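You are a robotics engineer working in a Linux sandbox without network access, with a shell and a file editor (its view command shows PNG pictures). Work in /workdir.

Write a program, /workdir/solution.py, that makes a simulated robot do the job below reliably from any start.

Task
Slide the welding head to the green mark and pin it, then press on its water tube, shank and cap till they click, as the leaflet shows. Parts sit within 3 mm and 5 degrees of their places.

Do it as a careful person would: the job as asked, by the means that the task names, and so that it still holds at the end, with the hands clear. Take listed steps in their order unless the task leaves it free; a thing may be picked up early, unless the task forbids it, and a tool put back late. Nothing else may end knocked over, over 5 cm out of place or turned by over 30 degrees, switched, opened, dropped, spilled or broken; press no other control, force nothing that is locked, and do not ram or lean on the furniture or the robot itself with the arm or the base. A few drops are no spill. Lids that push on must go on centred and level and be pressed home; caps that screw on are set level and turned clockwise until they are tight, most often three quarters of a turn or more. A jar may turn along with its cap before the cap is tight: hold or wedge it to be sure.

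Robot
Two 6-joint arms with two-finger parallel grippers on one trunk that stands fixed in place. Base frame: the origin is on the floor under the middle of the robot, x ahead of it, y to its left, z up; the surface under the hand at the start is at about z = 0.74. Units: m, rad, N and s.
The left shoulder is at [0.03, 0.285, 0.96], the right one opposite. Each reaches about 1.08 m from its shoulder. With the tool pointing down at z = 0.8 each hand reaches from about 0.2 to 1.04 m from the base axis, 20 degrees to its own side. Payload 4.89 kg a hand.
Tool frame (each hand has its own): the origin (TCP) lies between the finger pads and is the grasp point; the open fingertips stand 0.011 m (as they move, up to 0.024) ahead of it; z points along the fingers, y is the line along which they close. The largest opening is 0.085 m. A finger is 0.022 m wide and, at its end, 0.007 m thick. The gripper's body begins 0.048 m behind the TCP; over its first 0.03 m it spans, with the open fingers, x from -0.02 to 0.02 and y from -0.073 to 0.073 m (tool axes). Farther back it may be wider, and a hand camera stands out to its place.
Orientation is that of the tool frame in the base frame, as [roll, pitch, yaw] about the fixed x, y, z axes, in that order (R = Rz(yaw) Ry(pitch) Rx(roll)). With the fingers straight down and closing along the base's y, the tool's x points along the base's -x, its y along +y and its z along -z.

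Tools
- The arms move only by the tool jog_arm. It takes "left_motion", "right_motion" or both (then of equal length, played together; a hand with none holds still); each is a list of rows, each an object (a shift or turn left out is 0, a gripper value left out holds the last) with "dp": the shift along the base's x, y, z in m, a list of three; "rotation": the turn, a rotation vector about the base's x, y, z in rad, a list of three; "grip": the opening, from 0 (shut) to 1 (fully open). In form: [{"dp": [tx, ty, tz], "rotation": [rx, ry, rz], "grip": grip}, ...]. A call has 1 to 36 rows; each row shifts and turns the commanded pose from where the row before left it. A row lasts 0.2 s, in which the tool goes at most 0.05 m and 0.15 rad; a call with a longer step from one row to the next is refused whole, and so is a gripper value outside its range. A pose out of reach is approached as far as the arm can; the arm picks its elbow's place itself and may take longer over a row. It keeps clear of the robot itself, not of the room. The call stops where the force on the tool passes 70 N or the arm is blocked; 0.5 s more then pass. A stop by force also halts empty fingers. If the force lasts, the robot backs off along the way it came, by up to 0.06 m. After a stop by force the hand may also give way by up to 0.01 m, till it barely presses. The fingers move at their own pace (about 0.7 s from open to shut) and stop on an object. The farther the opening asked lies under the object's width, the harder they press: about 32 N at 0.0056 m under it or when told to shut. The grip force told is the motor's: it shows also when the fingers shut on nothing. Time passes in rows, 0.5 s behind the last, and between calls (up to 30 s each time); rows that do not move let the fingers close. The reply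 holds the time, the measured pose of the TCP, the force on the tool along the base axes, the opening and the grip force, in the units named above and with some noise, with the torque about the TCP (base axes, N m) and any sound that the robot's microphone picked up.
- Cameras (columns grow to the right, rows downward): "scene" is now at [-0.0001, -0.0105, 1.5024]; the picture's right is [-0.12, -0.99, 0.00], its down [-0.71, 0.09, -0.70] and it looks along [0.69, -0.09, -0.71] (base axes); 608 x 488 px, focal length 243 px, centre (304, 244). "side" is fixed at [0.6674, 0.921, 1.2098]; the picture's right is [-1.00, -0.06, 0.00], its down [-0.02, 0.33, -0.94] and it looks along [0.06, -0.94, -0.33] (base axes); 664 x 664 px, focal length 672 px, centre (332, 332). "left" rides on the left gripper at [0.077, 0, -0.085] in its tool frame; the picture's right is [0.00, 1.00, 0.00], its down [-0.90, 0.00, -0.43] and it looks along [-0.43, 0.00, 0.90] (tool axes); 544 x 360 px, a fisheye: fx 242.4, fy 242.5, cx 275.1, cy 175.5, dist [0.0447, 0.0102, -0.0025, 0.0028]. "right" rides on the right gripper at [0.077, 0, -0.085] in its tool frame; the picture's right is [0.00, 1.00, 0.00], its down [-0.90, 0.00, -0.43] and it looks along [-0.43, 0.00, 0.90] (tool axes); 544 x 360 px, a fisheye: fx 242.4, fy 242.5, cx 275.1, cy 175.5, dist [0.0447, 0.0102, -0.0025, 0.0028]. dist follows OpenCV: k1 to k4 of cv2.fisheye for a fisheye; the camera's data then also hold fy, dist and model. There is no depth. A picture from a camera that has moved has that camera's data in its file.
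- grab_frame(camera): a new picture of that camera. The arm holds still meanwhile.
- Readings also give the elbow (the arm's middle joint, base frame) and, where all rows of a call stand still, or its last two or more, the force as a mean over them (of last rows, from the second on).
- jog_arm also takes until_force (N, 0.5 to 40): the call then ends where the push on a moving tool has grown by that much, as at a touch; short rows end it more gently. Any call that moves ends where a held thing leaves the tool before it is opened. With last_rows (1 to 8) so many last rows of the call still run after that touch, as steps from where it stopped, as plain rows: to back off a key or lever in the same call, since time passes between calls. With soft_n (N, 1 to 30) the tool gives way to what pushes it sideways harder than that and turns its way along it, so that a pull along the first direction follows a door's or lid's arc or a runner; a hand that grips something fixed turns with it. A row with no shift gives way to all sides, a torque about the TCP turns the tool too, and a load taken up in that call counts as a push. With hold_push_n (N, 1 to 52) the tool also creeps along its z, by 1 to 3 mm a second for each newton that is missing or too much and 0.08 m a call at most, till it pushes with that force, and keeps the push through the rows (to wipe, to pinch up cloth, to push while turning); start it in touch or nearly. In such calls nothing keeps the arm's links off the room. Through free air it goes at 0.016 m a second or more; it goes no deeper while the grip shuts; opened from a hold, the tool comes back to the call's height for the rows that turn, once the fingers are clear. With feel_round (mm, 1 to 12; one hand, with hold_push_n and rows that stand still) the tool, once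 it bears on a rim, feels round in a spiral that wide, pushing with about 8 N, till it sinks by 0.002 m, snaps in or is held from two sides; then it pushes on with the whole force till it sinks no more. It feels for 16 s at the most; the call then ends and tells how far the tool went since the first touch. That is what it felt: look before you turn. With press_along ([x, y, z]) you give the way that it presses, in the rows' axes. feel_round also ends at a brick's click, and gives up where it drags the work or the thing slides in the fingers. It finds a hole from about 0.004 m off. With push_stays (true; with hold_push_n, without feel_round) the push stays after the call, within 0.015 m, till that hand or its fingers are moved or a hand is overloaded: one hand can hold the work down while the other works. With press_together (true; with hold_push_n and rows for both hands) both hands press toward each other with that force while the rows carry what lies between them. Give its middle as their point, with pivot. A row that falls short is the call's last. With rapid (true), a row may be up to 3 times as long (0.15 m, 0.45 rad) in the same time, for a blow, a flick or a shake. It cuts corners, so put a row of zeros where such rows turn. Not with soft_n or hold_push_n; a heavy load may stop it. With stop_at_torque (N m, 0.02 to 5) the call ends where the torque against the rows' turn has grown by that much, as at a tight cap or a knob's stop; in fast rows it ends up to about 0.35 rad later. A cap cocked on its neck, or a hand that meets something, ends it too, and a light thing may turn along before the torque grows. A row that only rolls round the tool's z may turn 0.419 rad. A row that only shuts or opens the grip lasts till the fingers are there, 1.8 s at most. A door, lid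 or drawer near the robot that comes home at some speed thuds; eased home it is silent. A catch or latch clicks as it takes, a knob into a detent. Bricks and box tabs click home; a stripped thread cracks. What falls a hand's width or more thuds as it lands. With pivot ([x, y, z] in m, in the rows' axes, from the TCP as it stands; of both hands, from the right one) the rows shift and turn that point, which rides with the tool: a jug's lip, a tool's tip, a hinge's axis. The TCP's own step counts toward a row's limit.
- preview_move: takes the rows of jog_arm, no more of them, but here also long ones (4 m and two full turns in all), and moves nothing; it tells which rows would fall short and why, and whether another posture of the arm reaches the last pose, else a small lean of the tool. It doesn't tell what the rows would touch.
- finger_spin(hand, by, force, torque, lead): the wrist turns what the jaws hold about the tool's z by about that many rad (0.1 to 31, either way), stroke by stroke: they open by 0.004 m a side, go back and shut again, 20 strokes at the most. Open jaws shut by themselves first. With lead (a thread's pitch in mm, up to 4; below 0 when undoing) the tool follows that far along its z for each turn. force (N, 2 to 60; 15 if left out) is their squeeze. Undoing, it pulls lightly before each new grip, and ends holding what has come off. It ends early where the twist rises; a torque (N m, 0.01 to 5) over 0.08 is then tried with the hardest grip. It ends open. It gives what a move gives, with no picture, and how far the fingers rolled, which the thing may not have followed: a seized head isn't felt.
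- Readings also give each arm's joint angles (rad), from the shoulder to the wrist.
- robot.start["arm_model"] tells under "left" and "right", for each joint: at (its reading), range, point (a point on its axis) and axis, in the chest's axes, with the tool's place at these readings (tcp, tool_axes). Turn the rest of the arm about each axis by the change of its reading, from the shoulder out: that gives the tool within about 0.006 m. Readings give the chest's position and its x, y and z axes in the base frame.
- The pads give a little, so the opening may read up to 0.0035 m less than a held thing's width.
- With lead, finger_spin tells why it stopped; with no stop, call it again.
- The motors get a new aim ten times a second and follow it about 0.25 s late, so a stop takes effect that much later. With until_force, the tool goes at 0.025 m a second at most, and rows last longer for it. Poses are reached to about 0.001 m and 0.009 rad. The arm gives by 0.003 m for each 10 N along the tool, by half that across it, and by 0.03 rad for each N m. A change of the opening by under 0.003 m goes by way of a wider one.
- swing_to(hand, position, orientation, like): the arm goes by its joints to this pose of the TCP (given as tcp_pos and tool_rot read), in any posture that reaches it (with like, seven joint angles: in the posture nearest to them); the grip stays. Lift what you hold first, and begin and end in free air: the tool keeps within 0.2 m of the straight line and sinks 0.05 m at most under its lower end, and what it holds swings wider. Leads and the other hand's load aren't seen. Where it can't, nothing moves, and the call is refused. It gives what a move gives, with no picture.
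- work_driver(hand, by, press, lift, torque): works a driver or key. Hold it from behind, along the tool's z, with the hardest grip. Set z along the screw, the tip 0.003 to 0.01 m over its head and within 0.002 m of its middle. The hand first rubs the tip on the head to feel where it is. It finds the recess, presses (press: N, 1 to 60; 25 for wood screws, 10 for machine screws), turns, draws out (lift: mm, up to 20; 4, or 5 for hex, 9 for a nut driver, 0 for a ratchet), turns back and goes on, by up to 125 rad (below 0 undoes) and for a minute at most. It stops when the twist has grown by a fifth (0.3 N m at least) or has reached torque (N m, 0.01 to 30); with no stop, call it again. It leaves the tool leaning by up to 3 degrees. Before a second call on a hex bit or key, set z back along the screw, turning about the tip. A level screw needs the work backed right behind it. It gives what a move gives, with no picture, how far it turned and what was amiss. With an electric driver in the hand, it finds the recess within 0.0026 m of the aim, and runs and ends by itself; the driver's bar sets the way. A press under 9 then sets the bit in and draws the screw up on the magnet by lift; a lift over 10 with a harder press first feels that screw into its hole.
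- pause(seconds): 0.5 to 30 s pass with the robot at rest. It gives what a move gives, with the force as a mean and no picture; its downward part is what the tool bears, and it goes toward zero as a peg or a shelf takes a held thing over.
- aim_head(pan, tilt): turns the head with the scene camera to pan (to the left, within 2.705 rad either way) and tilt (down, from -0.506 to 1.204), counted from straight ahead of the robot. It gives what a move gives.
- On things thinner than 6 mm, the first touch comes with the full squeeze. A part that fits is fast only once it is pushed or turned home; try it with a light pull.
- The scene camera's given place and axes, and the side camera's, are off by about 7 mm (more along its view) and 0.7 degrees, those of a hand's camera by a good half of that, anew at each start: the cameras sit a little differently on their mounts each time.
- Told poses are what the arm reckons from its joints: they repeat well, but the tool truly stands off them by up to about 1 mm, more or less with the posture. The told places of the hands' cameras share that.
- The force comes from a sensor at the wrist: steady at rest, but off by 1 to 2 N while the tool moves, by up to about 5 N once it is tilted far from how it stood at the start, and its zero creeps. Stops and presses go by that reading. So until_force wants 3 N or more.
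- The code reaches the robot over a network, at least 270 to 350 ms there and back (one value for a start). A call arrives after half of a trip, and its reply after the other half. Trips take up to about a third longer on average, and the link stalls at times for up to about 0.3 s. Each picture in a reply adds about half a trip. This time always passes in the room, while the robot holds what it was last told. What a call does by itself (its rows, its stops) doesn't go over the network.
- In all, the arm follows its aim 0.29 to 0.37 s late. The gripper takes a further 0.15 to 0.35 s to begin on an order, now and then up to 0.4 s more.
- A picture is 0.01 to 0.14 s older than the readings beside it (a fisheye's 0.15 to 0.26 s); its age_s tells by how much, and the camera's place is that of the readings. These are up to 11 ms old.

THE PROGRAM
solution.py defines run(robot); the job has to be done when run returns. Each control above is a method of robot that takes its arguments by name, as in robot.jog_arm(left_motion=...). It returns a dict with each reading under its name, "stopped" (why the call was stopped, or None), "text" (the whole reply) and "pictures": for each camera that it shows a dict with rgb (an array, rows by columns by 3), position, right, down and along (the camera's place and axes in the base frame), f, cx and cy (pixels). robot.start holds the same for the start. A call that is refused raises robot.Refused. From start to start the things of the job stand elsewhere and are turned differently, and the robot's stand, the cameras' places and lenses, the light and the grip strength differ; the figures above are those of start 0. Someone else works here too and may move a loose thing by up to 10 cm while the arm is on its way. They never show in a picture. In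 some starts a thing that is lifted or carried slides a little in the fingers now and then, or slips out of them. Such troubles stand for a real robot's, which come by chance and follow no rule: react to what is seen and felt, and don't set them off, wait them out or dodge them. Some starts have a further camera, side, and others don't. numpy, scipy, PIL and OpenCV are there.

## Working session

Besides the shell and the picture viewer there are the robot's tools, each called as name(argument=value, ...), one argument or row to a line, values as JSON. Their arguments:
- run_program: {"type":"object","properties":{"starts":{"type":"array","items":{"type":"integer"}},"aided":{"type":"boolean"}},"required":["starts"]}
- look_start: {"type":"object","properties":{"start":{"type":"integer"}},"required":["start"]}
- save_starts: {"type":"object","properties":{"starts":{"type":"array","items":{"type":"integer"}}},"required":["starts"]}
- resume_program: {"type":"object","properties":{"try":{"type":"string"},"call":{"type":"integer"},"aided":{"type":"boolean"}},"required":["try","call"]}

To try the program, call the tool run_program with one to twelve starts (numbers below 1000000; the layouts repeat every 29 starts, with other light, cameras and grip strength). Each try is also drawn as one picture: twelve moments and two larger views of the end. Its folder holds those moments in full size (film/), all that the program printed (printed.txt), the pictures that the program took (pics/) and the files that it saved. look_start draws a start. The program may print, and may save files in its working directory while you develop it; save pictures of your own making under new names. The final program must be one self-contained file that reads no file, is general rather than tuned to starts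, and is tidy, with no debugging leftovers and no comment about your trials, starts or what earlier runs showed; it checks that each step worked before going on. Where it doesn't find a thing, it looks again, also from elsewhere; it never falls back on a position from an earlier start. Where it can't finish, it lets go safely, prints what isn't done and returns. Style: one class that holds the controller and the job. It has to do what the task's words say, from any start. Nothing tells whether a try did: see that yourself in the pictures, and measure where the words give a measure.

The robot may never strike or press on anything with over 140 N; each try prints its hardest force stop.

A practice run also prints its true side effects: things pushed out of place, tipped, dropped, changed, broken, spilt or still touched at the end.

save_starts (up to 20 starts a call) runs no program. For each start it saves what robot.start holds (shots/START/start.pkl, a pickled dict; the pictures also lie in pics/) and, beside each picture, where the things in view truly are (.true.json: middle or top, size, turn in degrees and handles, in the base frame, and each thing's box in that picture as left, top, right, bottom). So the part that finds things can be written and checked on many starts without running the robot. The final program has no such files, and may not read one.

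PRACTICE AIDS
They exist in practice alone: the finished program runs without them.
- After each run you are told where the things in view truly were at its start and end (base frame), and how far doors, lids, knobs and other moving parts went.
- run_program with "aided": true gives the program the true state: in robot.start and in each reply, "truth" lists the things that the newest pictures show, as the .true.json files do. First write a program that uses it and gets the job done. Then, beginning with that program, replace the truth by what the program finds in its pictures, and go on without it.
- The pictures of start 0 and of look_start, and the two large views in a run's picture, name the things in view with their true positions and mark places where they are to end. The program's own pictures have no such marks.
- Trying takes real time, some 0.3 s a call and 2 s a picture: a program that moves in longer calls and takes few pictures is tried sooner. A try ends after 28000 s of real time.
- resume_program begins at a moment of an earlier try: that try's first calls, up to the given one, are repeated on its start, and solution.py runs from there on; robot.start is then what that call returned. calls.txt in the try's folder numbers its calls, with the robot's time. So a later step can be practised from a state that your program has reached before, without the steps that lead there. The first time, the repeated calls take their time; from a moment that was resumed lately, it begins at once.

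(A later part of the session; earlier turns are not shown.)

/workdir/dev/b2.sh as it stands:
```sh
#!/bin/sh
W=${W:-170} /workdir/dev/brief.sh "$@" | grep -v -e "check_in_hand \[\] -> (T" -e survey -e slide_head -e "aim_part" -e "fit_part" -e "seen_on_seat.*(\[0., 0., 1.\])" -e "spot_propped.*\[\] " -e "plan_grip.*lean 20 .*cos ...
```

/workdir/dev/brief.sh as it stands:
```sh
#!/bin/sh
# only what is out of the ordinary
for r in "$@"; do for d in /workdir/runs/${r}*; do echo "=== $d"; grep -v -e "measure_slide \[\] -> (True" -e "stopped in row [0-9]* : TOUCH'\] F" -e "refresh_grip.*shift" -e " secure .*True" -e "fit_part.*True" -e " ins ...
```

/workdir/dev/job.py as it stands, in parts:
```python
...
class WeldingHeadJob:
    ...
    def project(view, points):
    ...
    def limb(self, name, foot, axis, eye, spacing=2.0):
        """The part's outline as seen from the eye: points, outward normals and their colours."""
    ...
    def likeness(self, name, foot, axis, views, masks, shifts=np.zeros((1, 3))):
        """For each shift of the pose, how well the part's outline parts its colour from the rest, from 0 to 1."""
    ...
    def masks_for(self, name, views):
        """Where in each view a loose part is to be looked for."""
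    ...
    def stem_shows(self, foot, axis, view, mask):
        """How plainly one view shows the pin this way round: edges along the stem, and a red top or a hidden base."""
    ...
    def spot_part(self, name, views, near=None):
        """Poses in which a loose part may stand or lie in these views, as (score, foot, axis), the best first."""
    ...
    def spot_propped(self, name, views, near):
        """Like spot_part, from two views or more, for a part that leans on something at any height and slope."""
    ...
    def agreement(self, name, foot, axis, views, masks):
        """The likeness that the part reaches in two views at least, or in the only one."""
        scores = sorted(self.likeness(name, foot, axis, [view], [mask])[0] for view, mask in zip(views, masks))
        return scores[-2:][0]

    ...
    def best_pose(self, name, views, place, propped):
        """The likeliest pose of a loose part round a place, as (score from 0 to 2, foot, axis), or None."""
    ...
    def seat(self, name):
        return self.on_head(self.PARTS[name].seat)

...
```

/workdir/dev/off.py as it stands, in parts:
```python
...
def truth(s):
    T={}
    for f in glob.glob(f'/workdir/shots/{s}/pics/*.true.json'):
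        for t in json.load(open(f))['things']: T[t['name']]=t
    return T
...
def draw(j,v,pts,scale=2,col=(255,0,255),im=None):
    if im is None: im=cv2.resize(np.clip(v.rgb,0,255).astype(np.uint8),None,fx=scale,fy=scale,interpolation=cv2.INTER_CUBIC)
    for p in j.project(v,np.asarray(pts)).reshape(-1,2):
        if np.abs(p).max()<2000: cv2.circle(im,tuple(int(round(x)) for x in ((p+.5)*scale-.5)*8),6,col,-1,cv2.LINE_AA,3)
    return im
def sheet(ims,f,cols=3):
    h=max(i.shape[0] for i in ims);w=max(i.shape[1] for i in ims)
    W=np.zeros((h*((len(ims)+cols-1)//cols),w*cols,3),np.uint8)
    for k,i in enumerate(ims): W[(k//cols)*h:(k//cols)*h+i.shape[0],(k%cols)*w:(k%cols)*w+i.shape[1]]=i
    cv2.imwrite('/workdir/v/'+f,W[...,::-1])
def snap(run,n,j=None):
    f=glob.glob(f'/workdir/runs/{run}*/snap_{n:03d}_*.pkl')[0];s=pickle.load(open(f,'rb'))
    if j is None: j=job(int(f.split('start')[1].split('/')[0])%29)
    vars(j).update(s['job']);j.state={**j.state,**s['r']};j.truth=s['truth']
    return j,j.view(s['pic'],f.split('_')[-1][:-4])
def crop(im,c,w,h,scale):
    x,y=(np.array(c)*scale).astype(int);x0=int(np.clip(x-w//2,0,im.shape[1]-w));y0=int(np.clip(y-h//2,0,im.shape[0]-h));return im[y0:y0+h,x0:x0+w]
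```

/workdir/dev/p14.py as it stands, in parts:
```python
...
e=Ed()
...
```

run_program(
  starts=[42,44,45,47,49,53],
  aided=true,
)

```text
start 42: the program ran to its end; ended at 1145 s after 513 calls; force stops 0; side effects: none; picture: runs/033_start42/film.png
truly, at the start (base frame, m): locking pin middle [0.551, -0.006, 0.765], turned 73.0 degrees; brass water tube middle [0.838, -0.211, 0.78], turned -69.0 degrees; copper shank middle [0.582, -0.274, 0.788], turned -21.0 degrees; copper tip cap middle [0.723, -0.21, 0.75], turned 44.0 degrees; welding head middle [0.765, 0.175, 0.792], slid to 0.0 (shut 0.0, open 0.05)
truly, at the end (base frame, m): locking pin middle [0.743, 0.005, 0.776], turned 163.0 degrees; brass water tube middle [0.765, 0.05, 0.834], turned -85.0 degrees; copper shank middle [0.765, 0.05, 0.85], turned 121.0 degrees; copper tip cap middle [0.765, 0.05, 0.899], turned 45.0 degrees
truly, parts that move: welding head slides from 0 (shut) to 50 (open) mm: 0 at the start, 0 to 50.7 on the way, 49.5 at the end
Done: the head is pinned at the mark, and tube, shank and cap have clicked home.

start 44: the program ran to its end; ended at 1008 s after 462 calls; force stops 0; side effects: none; picture: runs/033_start44/film.png
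truly, at the start (base frame, m): locking pin middle [0.822, -0.179, 0.773], turned -105.0 degrees; brass water tube middle [0.736, -0.301, 0.78], turned -90.0 degrees; copper shank middle [0.909, -0.165, 0.788], turned 48.0 degrees; copper tip cap middle [0.573, -0.199, 0.75], turned -101.0 degrees; welding head middle [0.765, 0.075, 0.792], slid to 0.0 (shut 0.0, open 0.05); grey parts holder middle [0.736, -0.301, 0.752], turned -90.0 degrees
truly, at the end (base frame, m): locking pin middle [0.743, -0.094, 0.777], turned 78.0 degrees; brass water tube middle [0.765, -0.049, 0.834], turned -98.0 degrees; copper shank middle [0.765, -0.049, 0.85], turned 31.0 degrees; copper tip cap middle [0.761, -0.084, 0.789], turned 120.0 degrees; grey parts holder middle [0.736, -0.299, 0.752], turned -90.0 degrees
truly, parts that move: welding head slides from 0 (shut) to 50 (open) mm: 0 at the start, -2.2 to 50.3 on the way, 49.1 at the end
Stopped: the cap was not found. Not done: cap.

start 45: the program ran to its end; ended at 608 s after 275 calls; force stops 0; side effects: none; picture: runs/033_start45/film.png
truly, at the start (base frame, m): locking pin middle [0.725, -0.276, 0.765], turned -69.0 degrees; brass water tube middle [0.613, -0.241, 0.78], turned -69.0 degrees; copper shank middle [0.828, -0.059, 0.796], turned 82.0 degrees; copper tip cap middle [0.818, -0.384, 0.75], turned 73.0 degrees; grey parts holder middle [0.613, -0.241, 0.752], turned -69.0 degrees
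truly, at the end (base frame, m): locking pin middle [0.743, -0.045, 0.776], turned 56.0 degrees; brass water tube middle [0.765, 0.0, 0.834], turned -85.0 degrees; copper shank middle [0.765, 0.0, 0.85], turned 27.0 degrees; copper tip cap middle [0.765, 0.0, 0.899], turned -121.0 degrees; grey parts holder middle [0.613, -0.24, 0.752], turned -69.0 degrees
truly, parts that move: welding head slides from 0 (shut) to 50 (open) mm: 0 at the start, -0.9 to 51.2 on the way, 50.1 at the end
Done: the head is pinned at the mark, and tube, shank and cap have clicked home.

start 47: the program ran to its end; ended at 187 s after 84 calls; force stops 0; side effects: none; picture: runs/033_start47/film.png
truly, at the start (base frame, m): locking pin middle [0.63, -0.119, 0.765], turned -36.0 degrees; brass water tube middle [0.785, -0.223, 0.78], turned -66.0 degrees; copper shank middle [0.965, -0.119, 0.788], turned -52.0 degrees; copper tip cap middle [0.895, -0.236, 0.75], turned 180.0 degrees; welding head middle [0.815, 0.174, 0.792], slid to 0.0 (shut 0.0, open 0.05)
truly, at the end (base frame, m): locking pin middle [1.114, 0.133, 0.752], turned -142.0 degrees; brass water tube middle [0.785, -0.223, 0.78], turned -66.0 degrees; copper shank middle [0.965, -0.119, 0.788], turned -52.0 degrees; copper tip cap middle [0.895, -0.236, 0.75], turned 180.0 degrees
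truly, parts that move: welding head slides from 0 (shut) to 50 (open) mm: 0 at the start, 0 to 51.2 on the way, 51.2 at the end
Stopped: there is no room to take the pin. Not done: pin, tube, shank, cap.

start 49: the program ran to its end; ended at 376 s after 171 calls; force stops 0; side effects: none; picture: runs/033_start49/film.png
truly, at the start (base frame, m): locking pin middle [0.679, -0.094, 0.765], turned -83.0 degrees; brass water tube middle [0.419, -0.083, 0.78], turned -71.0 degrees; copper shank middle [0.656, -0.162, 0.788], turned -28.0 degrees; copper tip cap middle [0.791, -0.085, 0.75], turned 171.0 degrees; welding head middle [0.565, 0.175, 0.792], slid to 0.0 (shut 0.0, open 0.05); leaflet middle [0.775, 0.304, 0.873], turned -78.0 degrees
truly, at the end (base frame, m): locking pin middle [0.543, 0.005, 0.776], turned -57.0 degrees; brass water tube middle [0.565, 0.05, 0.834], turned -113.0 degrees; copper shank middle [0.565, 0.05, 0.85], turned -59.0 degrees; copper tip cap middle [0.565, 0.05, 0.899], turned 145.0 degrees; grey parts holder middle [0.42, -0.084, 0.752], turned -71.0 degrees
truly, parts that move: welding head slides from 0 (shut) to 50 (open) mm: 0 at the start, 0 to 50.6 on the way, 49.9 at the end
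Done: the head is pinned at the mark, and tube, shank and cap have clicked home.

start 53: the program ran to its end; ended at 771 s after 343 calls; force stops 0; side effects: none; picture: runs/033_start53/film.png
truly, at the start (base frame, m): locking pin middle [0.648, -0.181, 0.771], turned 77.0 degrees; brass water tube middle [0.628, -0.145, 0.78], turned -65.0 degrees; copper shank middle [0.896, -0.245, 0.788], turned 124.0 degrees; copper tip cap middle [0.783, -0.172, 0.75], turned 15.0 degrees; welding head middle [0.765, 0.175, 0.792], slid to 0.0 (shut 0.0, open 0.05); grey parts holder middle [0.628, -0.145, 0.752], turned -65.0 degrees
truly, at the end (base frame, m): locking pin middle [0.743, 0.005, 0.777], turned 101.0 degrees; brass water tube middle [0.765, 0.051, 0.834], turned -90.0 degrees; copper shank middle [0.765, 0.051, 0.85], turned -97.0 degrees; copper tip cap middle [0.765, 0.051, 0.899], turned 120.0 degrees; grey parts holder middle [0.628, -0.145, 0.752], turned -65.0 degrees
truly, parts that move: welding head slides from 0 (shut) to 50 (open) mm: 0 at the start, -1.2 to 50.4 on the way, 49.2 at the end
Done: the head is pinned at the mark, and tube, shank and cap have clicked home.
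```

```bash
cd /workdir; for s in 44 47 42 53; do W=170 dev/b2.sh 033_start$s | grep -v "TOUCH\|measure_slide\|spot_propped" | tail -42; done
```

```text
 193.9 c83 SABOTAGE pin row 4 of 11
 211.2 c91 seen_on_seat ['pin'] -> None #34
 236.0 c104 plan_grip ['pin'] -> fit head -88 lean -25 h 39 open 43 w 23 cost 1.6 #39
 251.0 c109 TRUTH moved locking pin [0.763, -0.098, 0.792] -> [0.763, -0.097, 0.79] 79 81.0
 253.1 c110 TRUTH moved locking pin [0.763, -0.097, 0.79] -> [0.766, -0.095, 0.79] 76 77.0
 281.4 c123 push_home [] -> (True, 'foot-seat [-0.3 0.3 2.4]') #42
 298.1 c132 seen_on_seat ['pin'] -> None #45
 323.1 c145 plan_grip ['pin'] -> LIFT head 75 lean 0 h 39 open 45 w 23 cost 4.4 #50
 342.2 c147 TRUTH moved locking pin [0.755, -0.096, 0.792] -> [0.756, -0.095, 0.79] 77 -172.0
 348.6 c150 TRUTH moved locking pin [0.754, -0.094, 0.79] -> [0.755, -0.091, 0.791] 90 -106.0
 350.8 c151 pick ['pin'] -> (False, 0.0449, 0.0, None) #50
 362.0 c157 seen_on_seat ['pin'] -> None #53
 384.0 c166 TRUTH moved locking pin [0.755, -0.091, 0.791] -> [0.753, -0.088, 0.79] 82 -130.0
 385.5 c167 TRUTH moved locking pin [0.753, -0.088, 0.79] -> [0.752, -0.088, 0.791] 90 -97.0
 387.7 c168 pick ['pin'] -> (False, 0.0432, 0.1, None) #55
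 398.3 c174 seen_on_seat ['pin'] -> None #58
 417.5 c182 TRUTH moved locking pin [0.752, -0.088, 0.791] -> [0.752, -0.088, 0.791] 85 -120.0
 419.2 c183 TRUTH moved locking pin [0.752, -0.088, 0.791] -> [0.752, -0.085, 0.79] 77 -138.0
 420.8 c184 TRUTH moved locking pin [0.752, -0.085, 0.79] -> [0.749, -0.085, 0.791] 90 -88.0
 423.0 c185 pick ['pin'] -> (False, 0.0432, 0.1, None) #60
 433.9 c191 seen_on_seat ['pin'] -> None #63
 458.6 c204 plan_grip ['pin'] -> LIFT head 2 lean 0 h 39 open 43 w 23 cost 5.9 #68
 502.3 c217 set_down [] -> None #70
 526.4 c230 plan_grip ['pin'] -> fit head -111 lean -41 h 39 open 43 w 23 cost 1.7 #75
 578.9 c250 push_home [] -> (True, 'foot-seat [-0.2 -0.5 0.5]') #78
 634.0 c279 push_home [] -> (True, 'foot-seat [-0.4 0. -0.1]') #84
 670.1 c298 SABOTAGE shank row 3 of 15
 675.0 c299 . {} ['heard: thud'] F [0.3, 0.2, 0.5] w 0.0 foot-seat [ 0.2 0.5 85.5]
 686.4 c305 seen_on_seat ['shank'] -> None #93
 737.5 c329 push_home [] -> (True, 'foot-seat [ 0. -0.3 -0. ]') #98
 775.0 c348 SABOTAGE cap row 2 of 9
 779.4 c349 . {} ['heard: thud'] F [-0.4, -0.1, 0.5] w 0.0 foot-seat [ 0.8 0. 30.3]
 791.5 c356 seen_on_seat ['cap'] -> None #107
 816.6 c368 plan_grip ['cap'] -> LIFT head 46 lean 15 h 7 open 65 w 16 cost 7.2 #112
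 830.3 c372 follow_part ['cap'] -> LOST #114
 833.0 c373 pick ['cap'] -> (False, 0.0653, 0.1, None) #114
 856.1 c386 plan_grip ['cap'] -> LIFT head -58 lean -30 h 7 open 58 w 16 cost 8.2 #119
 873.6 c392 TRUTH moved copper tip cap [0.768, -0.094, 0.788] -> [0.761, -0.084, 0.789] 115 122.0
 873.6 c392 . {} ['the held thing left the tool'] F [0.5, 0.2, -0.3] w 0.0 
 877.8 c394 pick ['cap'] -> (False, 0.0576, 0.0, None) #121
 902.0 c407 inspect ['cap'] -> (False, ' holder [ 0.7336 -0.2989 0.74 1.5783]') #126
1002.6 c460 seen_on_seat ['cap'] -> None #149
=== /workdir/runs/033_start47
 92.6 c42 SABOTAGE pin row 3 of 11
 98.2 c44 TRUTH moved locking pin [1.152, 0.162, 0.751] -> [1.122, 0.139, 0.752] 90 -141.0
 100.4 c45 TRUTH moved locking pin [1.122, 0.139, 0.752] -> [1.114, 0.133, 0.752] 90 -142.0
 109.1 c50 seen_on_seat ['pin'] -> None #19
 136.4 c63 inspect ['pin'] -> (False, 'tube [ 0.784 -0.222 0.78 ] t1 err [-1.4 0.6 0.1] t0 | shank [ 0.965 -0.118 0.788] t0 err [-0.5 0.8 0.1] t0 | cap [ 0.894 -0.236 0.7
 163.4 c77 look_at [] -> NO VIEW (([1.1036, 0.1442, 0.7531]), (0.49574891845684704), -0.4363323129985824, 0.23) #30
 170.0 c82 plan_grip ['pin'] -> None #32
 170.0 c82 plan_drag ['pin'] -> None #32
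 170.0 c82 plan_grip ['pin'] -> None #32
 170.0 c82 plan_drag ['pin'] -> None #32
 170.0 c82 plan_grip ['pin'] -> None #32
 170.0 c82 plan_drag ['pin'] -> None #32
 599.9 c268 inspect ['shank'] -> (False, 'cap [ 0.725 -0.21 0.75 ] t0 err [ 1.6 -0. -0.2] t0 holder [ 0.8388 -0.2118 0.7395 -1.1555]') #88
 630.0 c283 plan_grip ['shank'] -> fit head 31 lean -42 h 38 open 44 w 24 cost 0.1 #94
 681.7 c304 push_home [] -> (True, 'foot-seat [-0.6 -0.6 0.2]') #97
 719.1 c323 SABOTAGE cap row 0 of 9
 722.7 c324 . {} ['heard: thud'] F [0.6, -0.9, 1.1] w 0.0 foot-seat [-0.2 0.7 30.4]
 723.9 c325 TRUTH moved copper tip cap [0.784, -0.264, 0.748] -> [0.784, -0.269, 0.748] 90 97.0
 734.9 c331 seen_on_seat ['cap'] -> None #106
 758.0 c343 inspect ['cap'] -> (False, ' holder [ 0.84 -0.2125 0.7395 -1.2203]') #111
 787.7 c358 plan_grip ['cap'] -> LIFT head 7 lean 0 h 7 open 36 w 16 cost 3.0 #117
 824.1 c372 set_down [] -> None #119
 848.1 c385 plan_grip ['cap'] -> fit head -134 lean -40 h 4.5 open 36 w 16 cost 1.3 #124
 873.0 c394 . {} ['heard: thud', 'the held thing left the tool'] F [-0.7, 0.7, -0.1] w 0.0 foot-seat [ -56.2 -189.7 23.4]
 873.0 c394 travel [] -> FAILED [ 0.7489 -0.0439 0.9393 0.0002 0.8714] at [ 0.7097 -0.1382 0.9391 -1.0217 0.185 ] #126
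 919.9 c418 plan_grip ['cap'] -> fit head 112 lean -39 h 4.5 open 36 w 16 cost 0.8 #136
 968.1 c440 push_home [] -> (True, 'foot-seat [-0.7 -0.5 1.5]') #139
 994.8 c450 press_top ['cap'] -> 0.0003204930165235931 #140
1006.9 c455 TRUTH moved copper tip cap [0.765, 0.051, 0.899] -> [0.763, 0.051, 0.924] 1 104.0
1006.9 c455 . {} ['heard: pop'] F [-0.2, -0.8, -2.9] w 0.024 foot-seat [-0.9 0.3 24.3]
1011.0 c456 TRUTH moved copper tip cap [0.763, 0.051, 0.924] -> [0.764, -0.043, 0.986] 1 80.0
1015.5 c458 TRUTH moved copper tip cap [0.764, -0.044, 0.986] -> [0.764, 0.052, 0.984] 0 74.0
1017.8 c460 TRUTH moved copper tip cap [0.764, 0.051, 0.982] -> [0.764, 0.051, 0.979] 0 74.0
1019.0 c461 TRUTH moved copper tip cap [0.764, 0.051, 0.979] -> [0.765, 0.051, 0.976] 0 74.0
1020.2 c462 TRUTH moved copper tip cap [0.765, 0.051, 0.976] -> [0.764, 0.051, 0.973] 0 74.0
1021.4 c463 TRUTH moved copper tip cap [0.764, 0.051, 0.973] -> [0.764, 0.051, 0.97] 0 74.0
1029.0 c464 TRUTH moved copper tip cap [0.764, 0.051, 0.97] -> [0.764, 0.051, 0.904] 0 74.0
1031.4 c465 TRUTH moved copper tip cap [0.764, 0.051, 0.904] -> [0.764, 0.051, 0.9] 0 74.0
1035.1 c467 push_home [] -> (True, 'foot-seat [ 0.7 -0.5 0.9]') #141
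1061.4 c479 press_top ['shank'] -> 0.010228589932006038 #142
1075.4 c484 press_top ['shank'] -> 0.010128589932005938 #142
1089.2 c489 press_top ['shank'] -> 0.010428589932006016 #142
1101.4 c494 TRUTH moved copper tip cap [0.765, 0.051, 0.899] -> [0.765, 0.051, 0.924] 0 74.0
1101.4 c494 . {} ['heard: pop'] F [-0.2, -1.0, -3.1] w 0.024 foot-seat [-0.1 -0.1 35.3]
1105.4 c495 TRUTH moved copper tip cap [0.765, 0.051, 0.924] -> [0.764, -0.044, 0.974] 1 45.0
1109.7 c497 TRUTH moved copper tip cap [0.764, -0.044, 0.974] -> [0.764, 0.051, 0.986] 1 45.0
1110.9 c498 TRUTH moved copper tip cap [0.764, 0.051, 0.986] -> [0.764, 0.051, 0.983] 1 45.0
1112.1 c499 TRUTH moved copper tip cap [0.764, 0.051, 0.983] -> [0.764, 0.051, 0.98] 1 45.0
1113.3 c500 TRUTH moved copper tip cap [0.764, 0.051, 0.98] -> [0.764, 0.05, 0.977] 1 45.0
1114.4 c501 TRUTH moved copper tip cap [0.764, 0.05, 0.977] -> [0.764, 0.05, 0.974] 1 45.0
1115.6 c502 TRUTH moved copper tip cap [0.764, 0.05, 0.974] -> [0.764, 0.05, 0.971] 1 45.0
1123.2 c503 TRUTH moved copper tip cap [0.764, 0.05, 0.971] -> [0.764, 0.05, 0.905] 1 45.0
1125.9 c504 TRUTH moved copper tip cap [0.764, 0.05, 0.905] -> [0.764, 0.05, 0.9] 1 45.0
1129.9 c506 push_home [] -> (True, 'foot-seat [ 0.9 -0.4 -0.3]') #143
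=== /workdir/runs/033_start53
 93.4 c40 SABOTAGE pin row 2 of 11
 148.6 c68 push_home [] -> (True, 'foot-seat [ 0.4 -0.3 -0. ]') #21
 185.7 c86 SABOTAGE shank row 2 of 15
 190.8 c87 . {} ['heard: thud'] F [1.1, -0.3, -0.8] w 0.0 foot-seat [ 0.2 0.2 85.9]
 202.5 c93 seen_on_seat ['shank'] -> None #30
 255.7 c116 plan_grip ['shank'] -> fit head -141 lean -53 h 46 open 44 w 24 cost 3.0 #40
 307.7 c132 . {'until_force': 4} ['heard: pop'] F [1.4, -0.9, -3.6] w 0.0244 foot-seat [-0.5 0.2 4.4]
 312.6 c135 settle_in_socket [] -> None #43
 336.7 c150 reseat_tube [] -> True #43
 351.9 c155 push_home [] -> (True, 'foot-seat [0.6 0.1 0.3]') #43
 389.5 c174 SABOTAGE cap row 3 of 9
 406.2 c182 seen_on_seat ['cap'] -> None #52
 456.3 c206 plan_grip ['cap'] -> LIFT head -6 lean 15 h 7 open 65 w 16 cost 5.9 #62
 478.4 c214 TRUTH moved copper tip cap [0.927, -0.025, 0.748] -> [0.934, -0.019, 0.748] 90 -142.0
 481.1 c215 pick ['cap'] -> (False, 0.0648, 0.1, None) #64
 503.5 c227 plan_grip ['cap'] -> LIFT head -7 lean 15 h 7 open 65 w 16 cost 6.5 #69
 528.2 c236 pick ['cap'] -> (False, 0.0652, 0.1, None) #71
 549.9 c248 plan_grip ['cap'] -> LIFT head -6 lean 15 h 7 open 65 w 16 cost 5.9 #76
 574.7 c257 pick ['cap'] -> (False, 0.0643, 0.1, None) #78
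 596.7 c269 plan_grip ['cap'] -> LIFT head 84 lean 30 h 7 open 65 w 16 cost 6.6 #83
 624.0 c278 pick ['cap'] -> (False, 0.0652, 0.1, None) #85
 649.2 c290 plan_grip ['cap'] -> LIFT head 39 lean 15 h 10.0 open 40 w 20 cost 6.6 #90
 689.4 c304 set_down [] -> None #92
 711.1 c316 plan_grip ['cap'] -> fit head 105 lean -38 h 4.5 open 36 w 16 cost 0.8 #97
 756.4 c336 push_home [] -> (True, 'foot-seat [-0.3 -0.3 1.1]') #100
```

```bash
cd /workdir; awk '$1>940' runs/033_start42/log.txt | grep -v "TRUTH\|fit_in_hand\|measure_slide" | cut -c1-170 | head -60; grep -c snap runs/033_start42/log.txt; grep "snap\|pop" runs/033_start42/log.txt | cut -c1-150; echo; awk '$1>450 && $1<655' runs/033_start53/log.txt | grep -v "fit_in_hand\|measure_slide\|spot_prop" | cut -c1-200
```

```text
 941.7 c426   pick ['cap'] -> (True, 0.0164, 33.4, array([ 5.6285,  0.    , 26.9064])) (pic 138, cpu 0.2)
 947.9 c428    pic 139 true-believed [-0.1  0.2  0.7] tilt 1 / 0.2
 947.9 c428    check_in_hand [] -> (True, array([ 4.7833,  0.4955, 26.4451]), np.float64(50.2), 'true-believed [-0.3 -0.3 -0.2] tilt 1 / 0.3') (pic 139, cpu 0.2)
 950.7 c429   aim_part [] -> (True, 'foot-seat [ 0.1 -0.2 29.8]', array([-0., 50.])) (pic 139, cpu 0.3)
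 958.6 c435    . {'until_force': 4} ['stopped in row 5 : TOUCH'] F [-0.5, -1.3, -0.1] w 0.0164 foot-seat [-0.6 -0.3  9.7]
 960.6 c436    . {'until_force': 4} ['stopped in row 2 : TOUCH'] F [-0.4, -1.7, 1.3] w 0.0164 foot-seat [-0.8 -0.1  5.3]
 964.4 c438    . {'until_force': 4} ['stopped in row 9 : TOUCH'] F [-0.7, -1.3, 1.9] w 0.0164 foot-seat [-1.2 -0.3  2.6]
 965.9 c439    . {'until_force': 4} ['stopped in row 4 : TOUCH'] F [-0.4, -1.2, 2.2] w 0.0164 foot-seat [-1.2 -0.3  2.6]
 968.1 c440    . {'hold_push_n': 12} ['heard: snap, pop'] F [-3.1, -2.7, 11.8] w 0.0164 foot-seat [-0.7 -0.5  1.5]
 968.1 c440   push_home [] -> (True, 'foot-seat [-0.7 -0.5  1.5]') (pic 139, cpu 0.0)
 976.9 c445   seen_on_seat ['cap'] -> (array([0.7664, 0.0515, 0.8884]), array([0., 0., 1.])) (pic 140, cpu 0.1)
 988.0 c447    . {'until_force': 4} ['stopped in row 34 : TOUCH'] F [-0.5, 0.9, 1.4] w 0.0 
 989.8 c448    . {'until_force': 4} ['stopped in row 5 : TOUCH'] F [0.0, 0.9, 0.9] w 0.0 
 992.4 c449    . {'hold_push_n': 16} [] F [-1.4, -0.6, 15.1] w 0.0 
 994.8 c450   press_top ['cap'] -> 0.0003204930165235931 (pic 140, cpu 0.0)
 994.8 c450  fit_part ['cap'] -> True (pic 140, cpu 6.8)
 994.8 c450   plan_grip ['shank'] -> fit head 24 lean 20 h 38 open 44 w 24 cost 0.2 (pic 140, cpu 0.0)
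1004.7 c454    . {} ['heard: snap'] F [0.4, -2.4, 1.3] w 0.024 
1006.9 c455    . {} ['heard: pop'] F [-0.2, -0.8, -2.9] w 0.024 foot-seat [-0.9  0.3 24.3]
1006.9 c455   pick ['shank'] -> (True, 0.024, 34.2, array([18.5171,  0.    , 59.2598])) (pic 140, cpu 0.0)
1011.0 c457    pic 141 true-believed [-1.9  0.   0.3] tilt 1 / 0.2
1011.0 c457    check_in_hand [] -> (True, array([18.0122, -0.0508, 58.8395]), np.float64(19.4), 'true-believed [-2.   0.1 -0.2] tilt 1 / 0.5') (pic 141, cpu 0.3)
1015.5 c458   aim_part [] -> (True, 'foot-seat [-0.2  0.5 85.2]', array([-0., 19.])) (pic 141, cpu 0.4)
1031.4 c465    . {'until_force': 4} ['stopped in row 8 : TOUCH'] F [0.4, -0.3, -0.5] w 0.0236 foot-seat [ 0.1 -0.1  1.7]
1032.9 c466    . {'until_force': 4} ['stopped in row 4 : TOUCH'] F [0.3, -1.1, 0.0] w 0.0236 foot-seat [0.2 0.1 1.7]
1035.1 c467    . {'hold_push_n': 12} ['heard: snap'] F [0.6, -3.6, 8.3] w 0.0236 foot-seat [ 0.7 -0.5  0.9]
1035.1 c467   push_home [] -> (True, 'foot-seat [ 0.7 -0.5  0.9]') (pic 141, cpu 0.0)
1044.9 c473   seen_on_seat ['shank'] -> (array([0.7663, 0.051 , 0.8051]), array([0., 0., 1.])) (pic 142, cpu 0.1)
1054.7 c476    . {'until_force': 4} ['stopped in row 24 : TOUCH'] F [0.1, 0.6, 1.4] w 0.0 
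1056.4 c477    . {'until_force': 4} ['stopped in row 4 : TOUCH'] F [-0.3, 0.9, 1.2] w 0.0 
1059.0 c478    . {'hold_push_n': 16} [] F [-2.6, -1.3, 16.2] w 0.0 
1061.4 c479   press_top ['shank'] -> 0.010228589932006038 (pic 142, cpu 0.0)
1068.6 c481    . {'until_force': 4} ['stopped in row 24 : TOUCH'] F [-0.2, 1.0, 1.4] w 0.0 
1070.4 c482    . {'until_force': 4} ['stopped in row 5 : TOUCH'] F [0.1, 0.5, 1.1] w 0.0 
1073.0 c483    . {'hold_push_n': 16} [] F [-1.6, -0.2, 16.1] w 0.0 
1075.4 c484   press_top ['shank'] -> 0.010128589932005938 (pic 142, cpu 0.0)
1082.6 c486    . {'until_force': 4} ['stopped in row 24 : TOUCH'] F [-0.6, 0.8, 1.5] w 0.0 
1084.3 c487    . {'until_force': 4} ['stopped in row 4 : TOUCH'] F [-0.5, 0.6, 1.8] w 0.0 
1086.9 c488    . {'hold_push_n': 16} [] F [-2.5, -0.3, 16.3] w 0.0 
1089.2 c489   press_top ['shank'] -> 0.010428589932006016 (pic 142, cpu 0.0)
1089.2 c489  fit_part ['shank'] -> no (pic 142, cpu 0.7)
1089.2 c489   plan_grip ['shank'] -> fit head 24 lean 20 h 38 open 44 w 24 cost 0.1 (pic 142, cpu 0.0)
1101.4 c494    . {} ['heard: pop'] F [-0.2, -1.0, -3.1] w 0.024 foot-seat [-0.1 -0.1 35.3]
1101.4 c494   pick ['shank'] -> (True, 0.024, 33.8, array([18.5635,  0.    , 58.8202])) (pic 142, cpu 0.0)
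1105.4 c496    pic 143 true-believed [ -2.2   0.1 -10.8] tilt 1 / 0.2
1105.4 c496    check_in_hand [] -> (True, array([22.3046,  0.3633, 69.4386]), np.float64(20.0), 'true-believed [-2.3 -0.2  0.5] tilt 1 / 0.4') (pic 143, cpu 0.4)
1109.7 c497   aim_part [] -> (True, 'foot-seat [ 0.2  0.2 86.3]', array([ 0., 20.])) (pic 143, cpu 0.5)
1125.9 c504    . {'until_force': 4} ['stopped in row 10 : TOUCH'] F [1.2, -0.1, 0.1] w 0.0236 foot-seat [ 0.  -0.4  0.8]
1127.7 c505    . {'until_force': 4} ['stopped in row 5 : TOUCH'] F [0.0, -0.2, -0.8] w 0.0236 foot-seat [ 0.1 -0.4  0.8]
1129.9 c506    . {'hold_push_n': 12} ['heard: snap'] F [1.5, -0.8, 10.0] w 0.0236 foot-seat [ 0.9 -0.4 -0.3]
1129.9 c506   push_home [] -> (True, 'foot-seat [ 0.9 -0.4 -0.3]') (pic 143, cpu 0.0)
1138.9 c511   seen_on_seat ['shank'] -> (array([0.766 , 0.051 , 0.8044]), array([0., 0., 1.])) (pic 144, cpu 0.1)
1138.9 c511  fit_part ['shank'] -> True (pic 144, cpu 0.7)
6
 447.3 c196    . {'until_force': 4} ['heard: snap', 'stopped in row 9 : TOUCH'] F [1.4, -2.7, 0.3] w 0.006 foot-seat [-0.  -1.1 -0.2]
 677.9 c302    . {'until_force': 4} ['heard: snap', 'stopped in row 4 : TOUCH'] F [-0.9, -1.9, -2.7] w 0.0236 foot-seat [-0.5 -0.7  0.2]
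 968.1 c440    . {'hold_push_n': 12} ['heard: snap, pop'] F [-3.1, -2.7, 11.8] w 0.0164 foot-seat [-0.7 -0.5  1.5]
1004.7 c454    . {} ['heard: snap'] F [0.4, -2.4, 1.3] w 0.024 
1006.9 c455    . {} ['heard: pop'] F [-0.2, -0.8, -2.9] w 0.024 foot-seat [-0.9  0.3 24.3]
1035.1 c467    . {'hold_push_n': 12} ['heard: snap'] F [0.6, -3.6, 8.3] w 0.0236 foot-seat [ 0.7 -0.5  0.9]
1101.4 c494    . {} ['heard: pop'] F [-0.2, -1.0, -3.1] w 0.024 foot-seat [-0.1 -0.1 35.3]
1129.9 c506    . {'hold_push_n': 12} ['heard: snap'] F [1.5, -0.8, 10.0] w 0.0236 foot-seat [ 0.9 -0.4 -0.3]

 456.3 c206   inspect ['cap'] -> (True, 'cap [ 0.927 -0.025  0.747] t88 err [ 0.3  0.8 -0.8] t90 holder [ 0.6293 -0.1457  0.7394 -1.1734]') (pic 62, cpu 3.7)
 456.3 c206   plan_grip ['cap'] -> LIFT head -6 lean 15 h 7 open 65 w 16 cost 5.9 (pic 62, cpu 0.3)
 478.4 c214    TRUTH moved copper tip cap [0.927, -0.025, 0.748] -> [0.934, -0.019, 0.748] 90 -142.0
 481.1 c215   pick ['cap'] -> (False, 0.0648, 0.1, None) (pic 64, cpu 0.3)
 481.1 c215  fit_part ['cap'] -> no (pic 64, cpu 7.2)
 503.5 c227   inspect ['cap'] -> (True, 'cap [ 0.935 -0.018  0.747] t88 err [ 0.9  0.6 -0.8] t90 holder [ 0.6293 -0.1457  0.7394 -1.1734]') (pic 69, cpu 2.9)
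 503.5 c227   plan_grip ['cap'] -> LIFT head -7 lean 15 h 7 open 65 w 16 cost 6.5 (pic 69, cpu 0.6)
 528.2 c236   pick ['cap'] -> (False, 0.0652, 0.1, None) (pic 71, cpu 0.2)
 528.2 c236  fit_part ['cap'] -> no (pic 71, cpu 3.7)
 549.9 c248   inspect ['cap'] -> (True, 'cap [ 0.936 -0.017  0.747] t89 err [ 1.1  0.6 -1.4] t90 holder [ 0.6293 -0.1457  0.7394 -1.1734]') (pic 76, cpu 3.3)
 549.9 c248   plan_grip ['cap'] -> LIFT head -6 lean 15 h 7 open 65 w 16 cost 5.9 (pic 76, cpu 0.3)
 574.7 c257   pick ['cap'] -> (False, 0.0643, 0.1, None) (pic 78, cpu 0.3)
 574.7 c257  fit_part ['cap'] -> no (pic 78, cpu 3.9)
 596.7 c269   inspect ['cap'] -> (True, 'cap [ 0.936 -0.017  0.747] t90 err [ 1.3  1.4 -1.4] t90 holder [ 0.6293 -0.1457  0.7394 -1.1734]') (pic 83, cpu 3.5)
 596.7 c269   plan_grip ['cap'] -> LIFT head 84 lean 30 h 7 open 65 w 16 cost 6.6 (pic 83, cpu 0.7)
 624.0 c278   pick ['cap'] -> (False, 0.0652, 0.1, None) (pic 85, cpu 0.3)
 624.0 c278  fit_part ['cap'] -> no (pic 85, cpu 4.5)
 649.2 c290   inspect ['cap'] -> (True, 'cap [ 0.938 -0.017  0.747] t90 err [ 0.6  1.  -1.3] t90 holder [ 0.6293 -0.1457  0.7394 -1.1734]') (pic 90, cpu 3.3)
 649.2 c290   plan_grip ['cap'] -> LIFT head 39 lean 15 h 10.0 open 40 w 20 cost 6.6 (pic 90, cpu 0.6)
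```

```bash
cd /workdir; awk '($1>230 && $1<460) || $1>790' runs/033_start44/log.txt | grep -v "fit_in_hand\|measure_slide" | sed 's/tube \[.*| pin/pin/' | cut -c1-200
```

```text
 236.0 c104   inspect ['pin'] -> (True, 'pin [ 0.777 -0.081  0.79 ] t75 err [14.4 16.6 -2. ] t90 holder [ 0.7362 -0.3005  0.7401 -1.5828]') (pic 39, cpu 5.6)
 236.0 c104   plan_grip ['pin'] -> fit head -88 lean -25 h 39 open 43 w 23 cost 1.6 (pic 39, cpu 0.2)
 251.0 c109    TRUTH moved locking pin [0.763, -0.098, 0.792] -> [0.763, -0.097, 0.79] 79 81.0
 253.1 c110    TRUTH moved locking pin [0.763, -0.097, 0.79] -> [0.766, -0.095, 0.79] 76 77.0
 255.3 c111   pick ['pin'] -> (True, 0.0236, 34.7, array([37.0871,  0.    , 50.4648])) (pic 41, cpu 0.2)
 262.3 c113    pic 42 true-believed [11.9 -7.  11.6] tilt 80 / 0.2
 262.3 c113    check_in_hand [] -> (True, array([36.8396,  0.9729, 49.7927]), np.float64(50.4), 'true-believed [12.6 -7.6 11. ] tilt 80 / 0.4') (pic 42, cpu 0.3)
 265.6 c114   aim_part [] -> (True, 'foot-seat [ 0.2 -0.4 49. ]', array([45., 50.])) (pic 42, cpu 0.5)
 277.5 c121    . {'until_force': 4} ['stopped in row 7 : TOUCH'] F [-0.5, -0.3, 2.3] w 0.0232 foot-seat [0.1 0.3 2.6]
 279.3 c122    . {'until_force': 4} ['stopped in row 5 : TOUCH'] F [-0.6, -0.1, 2.1] w 0.0232 foot-seat [-0.   0.3  2.5]
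 281.4 c123    . {'hold_push_n': 6} [] F [-0.7, -0.2, 6.1] w 0.0232 foot-seat [-0.3  0.3  2.4]
 281.4 c123   push_home [] -> (True, 'foot-seat [-0.3  0.3  2.4]') (pic 42, cpu 0.0)
 298.1 c132   seen_on_seat ['pin'] -> None (pic 45, cpu 0.2)
 298.1 c132  fit_part ['pin'] -> no (pic 45, cpu 6.8)
 323.1 c145    spot_propped ['pin'] -> [(np.float64(0.8), 6), (np.float64(0.77), 6), (np.float64(0.78), 6)] (pic 50, cpu 4.0)
 323.1 c145   inspect ['pin'] -> (True, 'pin [ 0.742 -0.085  0.781] t6 err [-13.2  11.3 -11.1] t90 holder [ 0.7362 -0.3005  0.7401 -1.5828]') (pic 50, cpu 9.6)
 323.1 c145   plan_grip ['pin'] -> LIFT head 75 lean 0 h 39 open 45 w 23 cost 4.4 (pic 50, cpu 0.9)
 342.2 c147    TRUTH moved locking pin [0.755, -0.096, 0.792] -> [0.756, -0.095, 0.79] 77 -172.0
 344.0 c148    . {'until_force': 5} ['stopped in row 5 : TOUCH'] F [-0.3, 1.0, 3.2] w 0.0451 
 348.6 c150    TRUTH moved locking pin [0.754, -0.094, 0.79] -> [0.755, -0.091, 0.791] 90 -106.0
 350.8 c151   pick ['pin'] -> (False, 0.0449, 0.0, None) (pic 50, cpu 0.1)
 362.0 c157   seen_on_seat ['pin'] -> None (pic 53, cpu 0.2)
 362.0 c157  fit_part ['pin'] -> no (pic 53, cpu 10.8)
 370.9 c162   inspect ['pin'] -> (True, 'pin [ 0.741 -0.085  0.778] t0 err [-14.2   6.  -12.8] t90 holder [ 0.7362 -0.3005  0.7401 -1.5828]') (pic 55, cpu 2.0)
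 370.9 c162   plan_grip ['pin'] -> fit head 46 lean 20 h 39 open 43 w 23 cost 0.6 (pic 55, cpu 0.2)
 384.0 c166    TRUTH moved locking pin [0.755, -0.091, 0.791] -> [0.753, -0.088, 0.79] 82 -130.0
 385.5 c167    TRUTH moved locking pin [0.753, -0.088, 0.79] -> [0.752, -0.088, 0.791] 90 -97.0
 387.7 c168   pick ['pin'] -> (False, 0.0432, 0.1, None) (pic 55, cpu 0.0)
 398.3 c174   seen_on_seat ['pin'] -> None (pic 58, cpu 0.2)
 398.3 c174  fit_part ['pin'] -> no (pic 58, cpu 2.4)
 407.2 c179   inspect ['pin'] -> (True, 'pin [ 0.738 -0.085  0.778] t0 err [-14.1   3.5 -13. ] t90 holder [ 0.7362 -0.3005  0.7401 -1.5828]') (pic 60, cpu 2.0)
 407.2 c179   plan_grip ['pin'] -> fit head 66 lean 20 h 39 open 43 w 23 cost 0.7 (pic 60, cpu 0.2)
 417.5 c182    TRUTH moved locking pin [0.752, -0.088, 0.791] -> [0.752, -0.088, 0.791] 85 -120.0
 419.2 c183    TRUTH moved locking pin [0.752, -0.088, 0.791] -> [0.752, -0.085, 0.79] 77 -138.0
 420.8 c184    TRUTH moved locking pin [0.752, -0.085, 0.79] -> [0.749, -0.085, 0.791] 90 -88.0
 423.0 c185   pick ['pin'] -> (False, 0.0432, 0.1, None) (pic 60, cpu 0.0)
 433.9 c191   seen_on_seat ['pin'] -> None (pic 63, cpu 0.2)
 433.9 c191  fit_part ['pin'] -> no (pic 63, cpu 2.5)
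 458.6 c204   inspect ['pin'] -> (True, 'pin [ 0.749 -0.083  0.791] t87 err [-0.4  1.9 -0.4] t90 holder [ 0.7362 -0.3005  0.7401 -1.5828]') (pic 68, cpu 5.1)
 458.6 c204   plan_grip ['pin'] -> LIFT head 2 lean 0 h 39 open 43 w 23 cost 5.9 (pic 68, cpu 0.9)
 791.5 c356   seen_on_seat ['cap'] -> None (pic 107, cpu 0.2)
 791.5 c356  fit_part ['cap'] -> no (pic 107, cpu 1.9)
 816.6 c368   inspect ['cap'] -> (True, 'cap [ 0.768 -0.092  0.789] t88 err [-0.2  2.   0.6] t90 holder [ 0.7336 -0.2989  0.74    1.5783]') (pic 112, cpu 3.2)
 816.6 c368   plan_grip ['cap'] -> LIFT head 46 lean 15 h 7 open 65 w 16 cost 7.2 (pic 112, cpu 2.1)
 830.3 c372    follow_part ['cap'] -> LOST (pic 114, cpu 0.1)
 833.0 c373   pick ['cap'] -> (False, 0.0653, 0.1, None) (pic 114, cpu 0.2)
 833.0 c373  fit_part ['cap'] -> no (pic 114, cpu 5.5)
 856.1 c386   inspect ['cap'] -> (True, 'cap [ 0.768 -0.089  0.79 ] t119 err [-0.3  4.9  1.6] t90 holder [ 0.7336 -0.2989  0.74    1.5783]') (pic 119, cpu 3.1)
 856.1 c386   plan_grip ['cap'] -> LIFT head -58 lean -30 h 7 open 58 w 16 cost 8.2 (pic 119, cpu 3.4)
 873.6 c392    TRUTH moved copper tip cap [0.768, -0.094, 0.788] -> [0.761, -0.084, 0.789] 115 122.0
 873.6 c392    . {} ['stopped in row 1 : the held thing left the tool'] F [0.5, 0.2, -0.3] w 0.0 
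 877.8 c394   pick ['cap'] -> (False, 0.0576, 0.0, None) (pic 121, cpu 0.2)
 877.8 c394  fit_part ['cap'] -> no (pic 121, cpu 6.7)
 902.0 c407    spot_propped ['cap'] -> [(np.float64(0.61), 6), (np.float64(0.58), 14), (np.float64(0.67), 6)] (pic 126, cpu 2.9)
 902.0 c407   inspect ['cap'] -> (False, ' holder [ 0.7336 -0.2989  0.74    1.5783]') (pic 126, cpu 5.8)
1002.6 c460   seen_on_seat ['cap'] -> None (pic 149, cpu 0.2)
```

```bash
cd /workdir/dev; cat > t24.py <<'E'
from off import *
ims=[]
for name,key,rng in (('pin','locking pin',range(35,40)),('pin','locking pin',range(46,51)),('cap','copper tip cap',range(122,127))):
    j=None;vs=[]
    for n in rng:
        j,v=snap('033_start44',n,j);vs.append(v)
    c=np.array(j.truth[key]['centre']);masks=j.masks_for(name,vs);L=j.PARTS[name].outline[-1][0]/2000
    print(name,c,j.truth[key]['tilt'],j.truth[key]['yaw'],j.seat(name))
    R=j.spot_part(name,vs,c)[:4]+j.spot_propped(name,vs,c)[:5]
    for s,f,a in R: print(' %.2f'%s,((f+a*L-c)*1000).round(1),a.round(2),'%.2f'%j.agreement(name,f,a,vs,masks),[round(float(j.likeness(name,f,a,[v],[m])[0]),2) for v,m in zip(vs,masks)], name=='pin' and [round(float(j.stem_shows(f,a,v,m)),2) for v,m in zip(vs,masks)])
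    b=j.best_pose(name,vs,c,True) or max(R,key=lambda e:e[0])
    for v,m in zip(vs,masks):
        im=draw(j,v,j.limb(name,*b[1:],v.eye)[0],4)
        mm=cv2.resize((m>0).astype(np.uint8),None,fx=4,fy=4,interpolation=cv2.INTER_NEAREST)
        im[mm==0]=im[mm==0]*0.6
        ims.append(crop(im,j.project(v,c),360,360,4))
sheet(ims,'a.png',5)
E
python3 t24.py
```

```text
pin [ 0.763 -0.098  0.792] 90 93.0 [ 0.7428 -0.0929  0.7505]
 0.74 [14.4 16.6 -2. ] [ 0.04 -0.97  0.26] 0.80 [0.7, 0.68, 0.76, 0.8, 0.86] [0.0, 0.31, 0.0, 0.19, 0.0]
 0.73 [14.4 16.6 -1.9] [ 0.04 -0.97  0.25] 0.80 [0.7, 0.67, 0.76, 0.8, 0.86] [0.0, 0.31, 0.0, 0.17, 0.0]
 0.57 [ 15.9 -11.7   0. ] [-0.06  0.99 -0.11] 0.69 [0.6, 0.39, 0.69, 0.69, 0.75] [0.04, 0.09, 0.02, 0.07, 0.13]
 0.57 [ 15.8 -11.4   2.1] [-0.06  0.99 -0.13] 0.71 [0.62, 0.38, 0.67, 0.71, 0.75] [0.06, -0.05, 0.02, 0.07, 0.13]
pin [ 0.755 -0.096  0.792] 90 -124.0 [ 0.7428 -0.0929  0.7505]
 0.59 [-20.2  -1.6   1.2] [0.57 0.82 0.12] 0.66 [0.64, 0.58, 0.7, 0.66, 0.6] [0.04, 0.12, 0.21, 0.27, 0.24]
 0.59 [-20.2  -1.6   1.2] [0.56 0.82 0.12] 0.66 [0.64, 0.58, 0.69, 0.66, 0.6] [0.04, 0.15, 0.21, 0.27, 0.24]
 0.58 [-20.2  -1.7   1.2] [0.56 0.82 0.12] 0.66 [0.64, 0.58, 0.69, 0.66, 0.6] [0.07, 0.15, 0.21, 0.27, 0.24]
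 0.58 [-20.4  -1.7   1.6] [0.58 0.81 0.1 ] 0.66 [0.63, 0.57, 0.69, 0.66, 0.59] [0.07, 0.11, 0.21, 0.27, 0.24]
 0.81 [-13.1  11.3 -11.2] [ 0.05 -0.09  0.99] 0.96 [0.96, 0.94, 0.97, 0.88, 0.81] [0.42, 0.0, 0.5, 0.49, 0.47]
 0.81 [-13.   11.3 -11.1] [ 0.03 -0.1   0.99] 0.96 [0.96, 0.95, 0.97, 0.9, 0.75] [0.42, 0.0, 0.5, 0.49, 0.47]
 0.78 [-13.8  10.4 -11.2] [ 0.1  -0.04  0.99] 0.94 [0.91, 0.94, 0.97, 0.78, 0.88] [0.41, 0.0, 0.49, 0.49, 0.48]
 0.78 [-13.4  11.  -11.2] [ 0.07 -0.08  0.99] 0.94 [0.93, 0.94, 0.96, 0.82, 0.82] [0.41, 0.0, 0.5, 0.49, 0.47]
cap [ 0.761 -0.084  0.789] 116 120.0 [ 0.7655 -0.0471  0.8888]
 0.59 [1.4 3.4 0.2] [-0.  0.  1.] 0.38 [0.19, 0.31, 0.85, 0.29, 0.38] False
 0.59 [1.3 3.2 0.2] [-0.  0.  1.] 0.38 [0.18, 0.32, 0.85, 0.29, 0.38] False
 0.61 [ 1.4  3.8 -1.7] [0.01 0.1  0.99] 0.33 [0.33, 0.21, 0.79, 0.12, 0.28] False
 0.55 [ 1.7  4.  -1.6] [-0.15 -0.24  0.96] 0.44 [0.37, 0.24, 0.87, 0.05, 0.44] False
```

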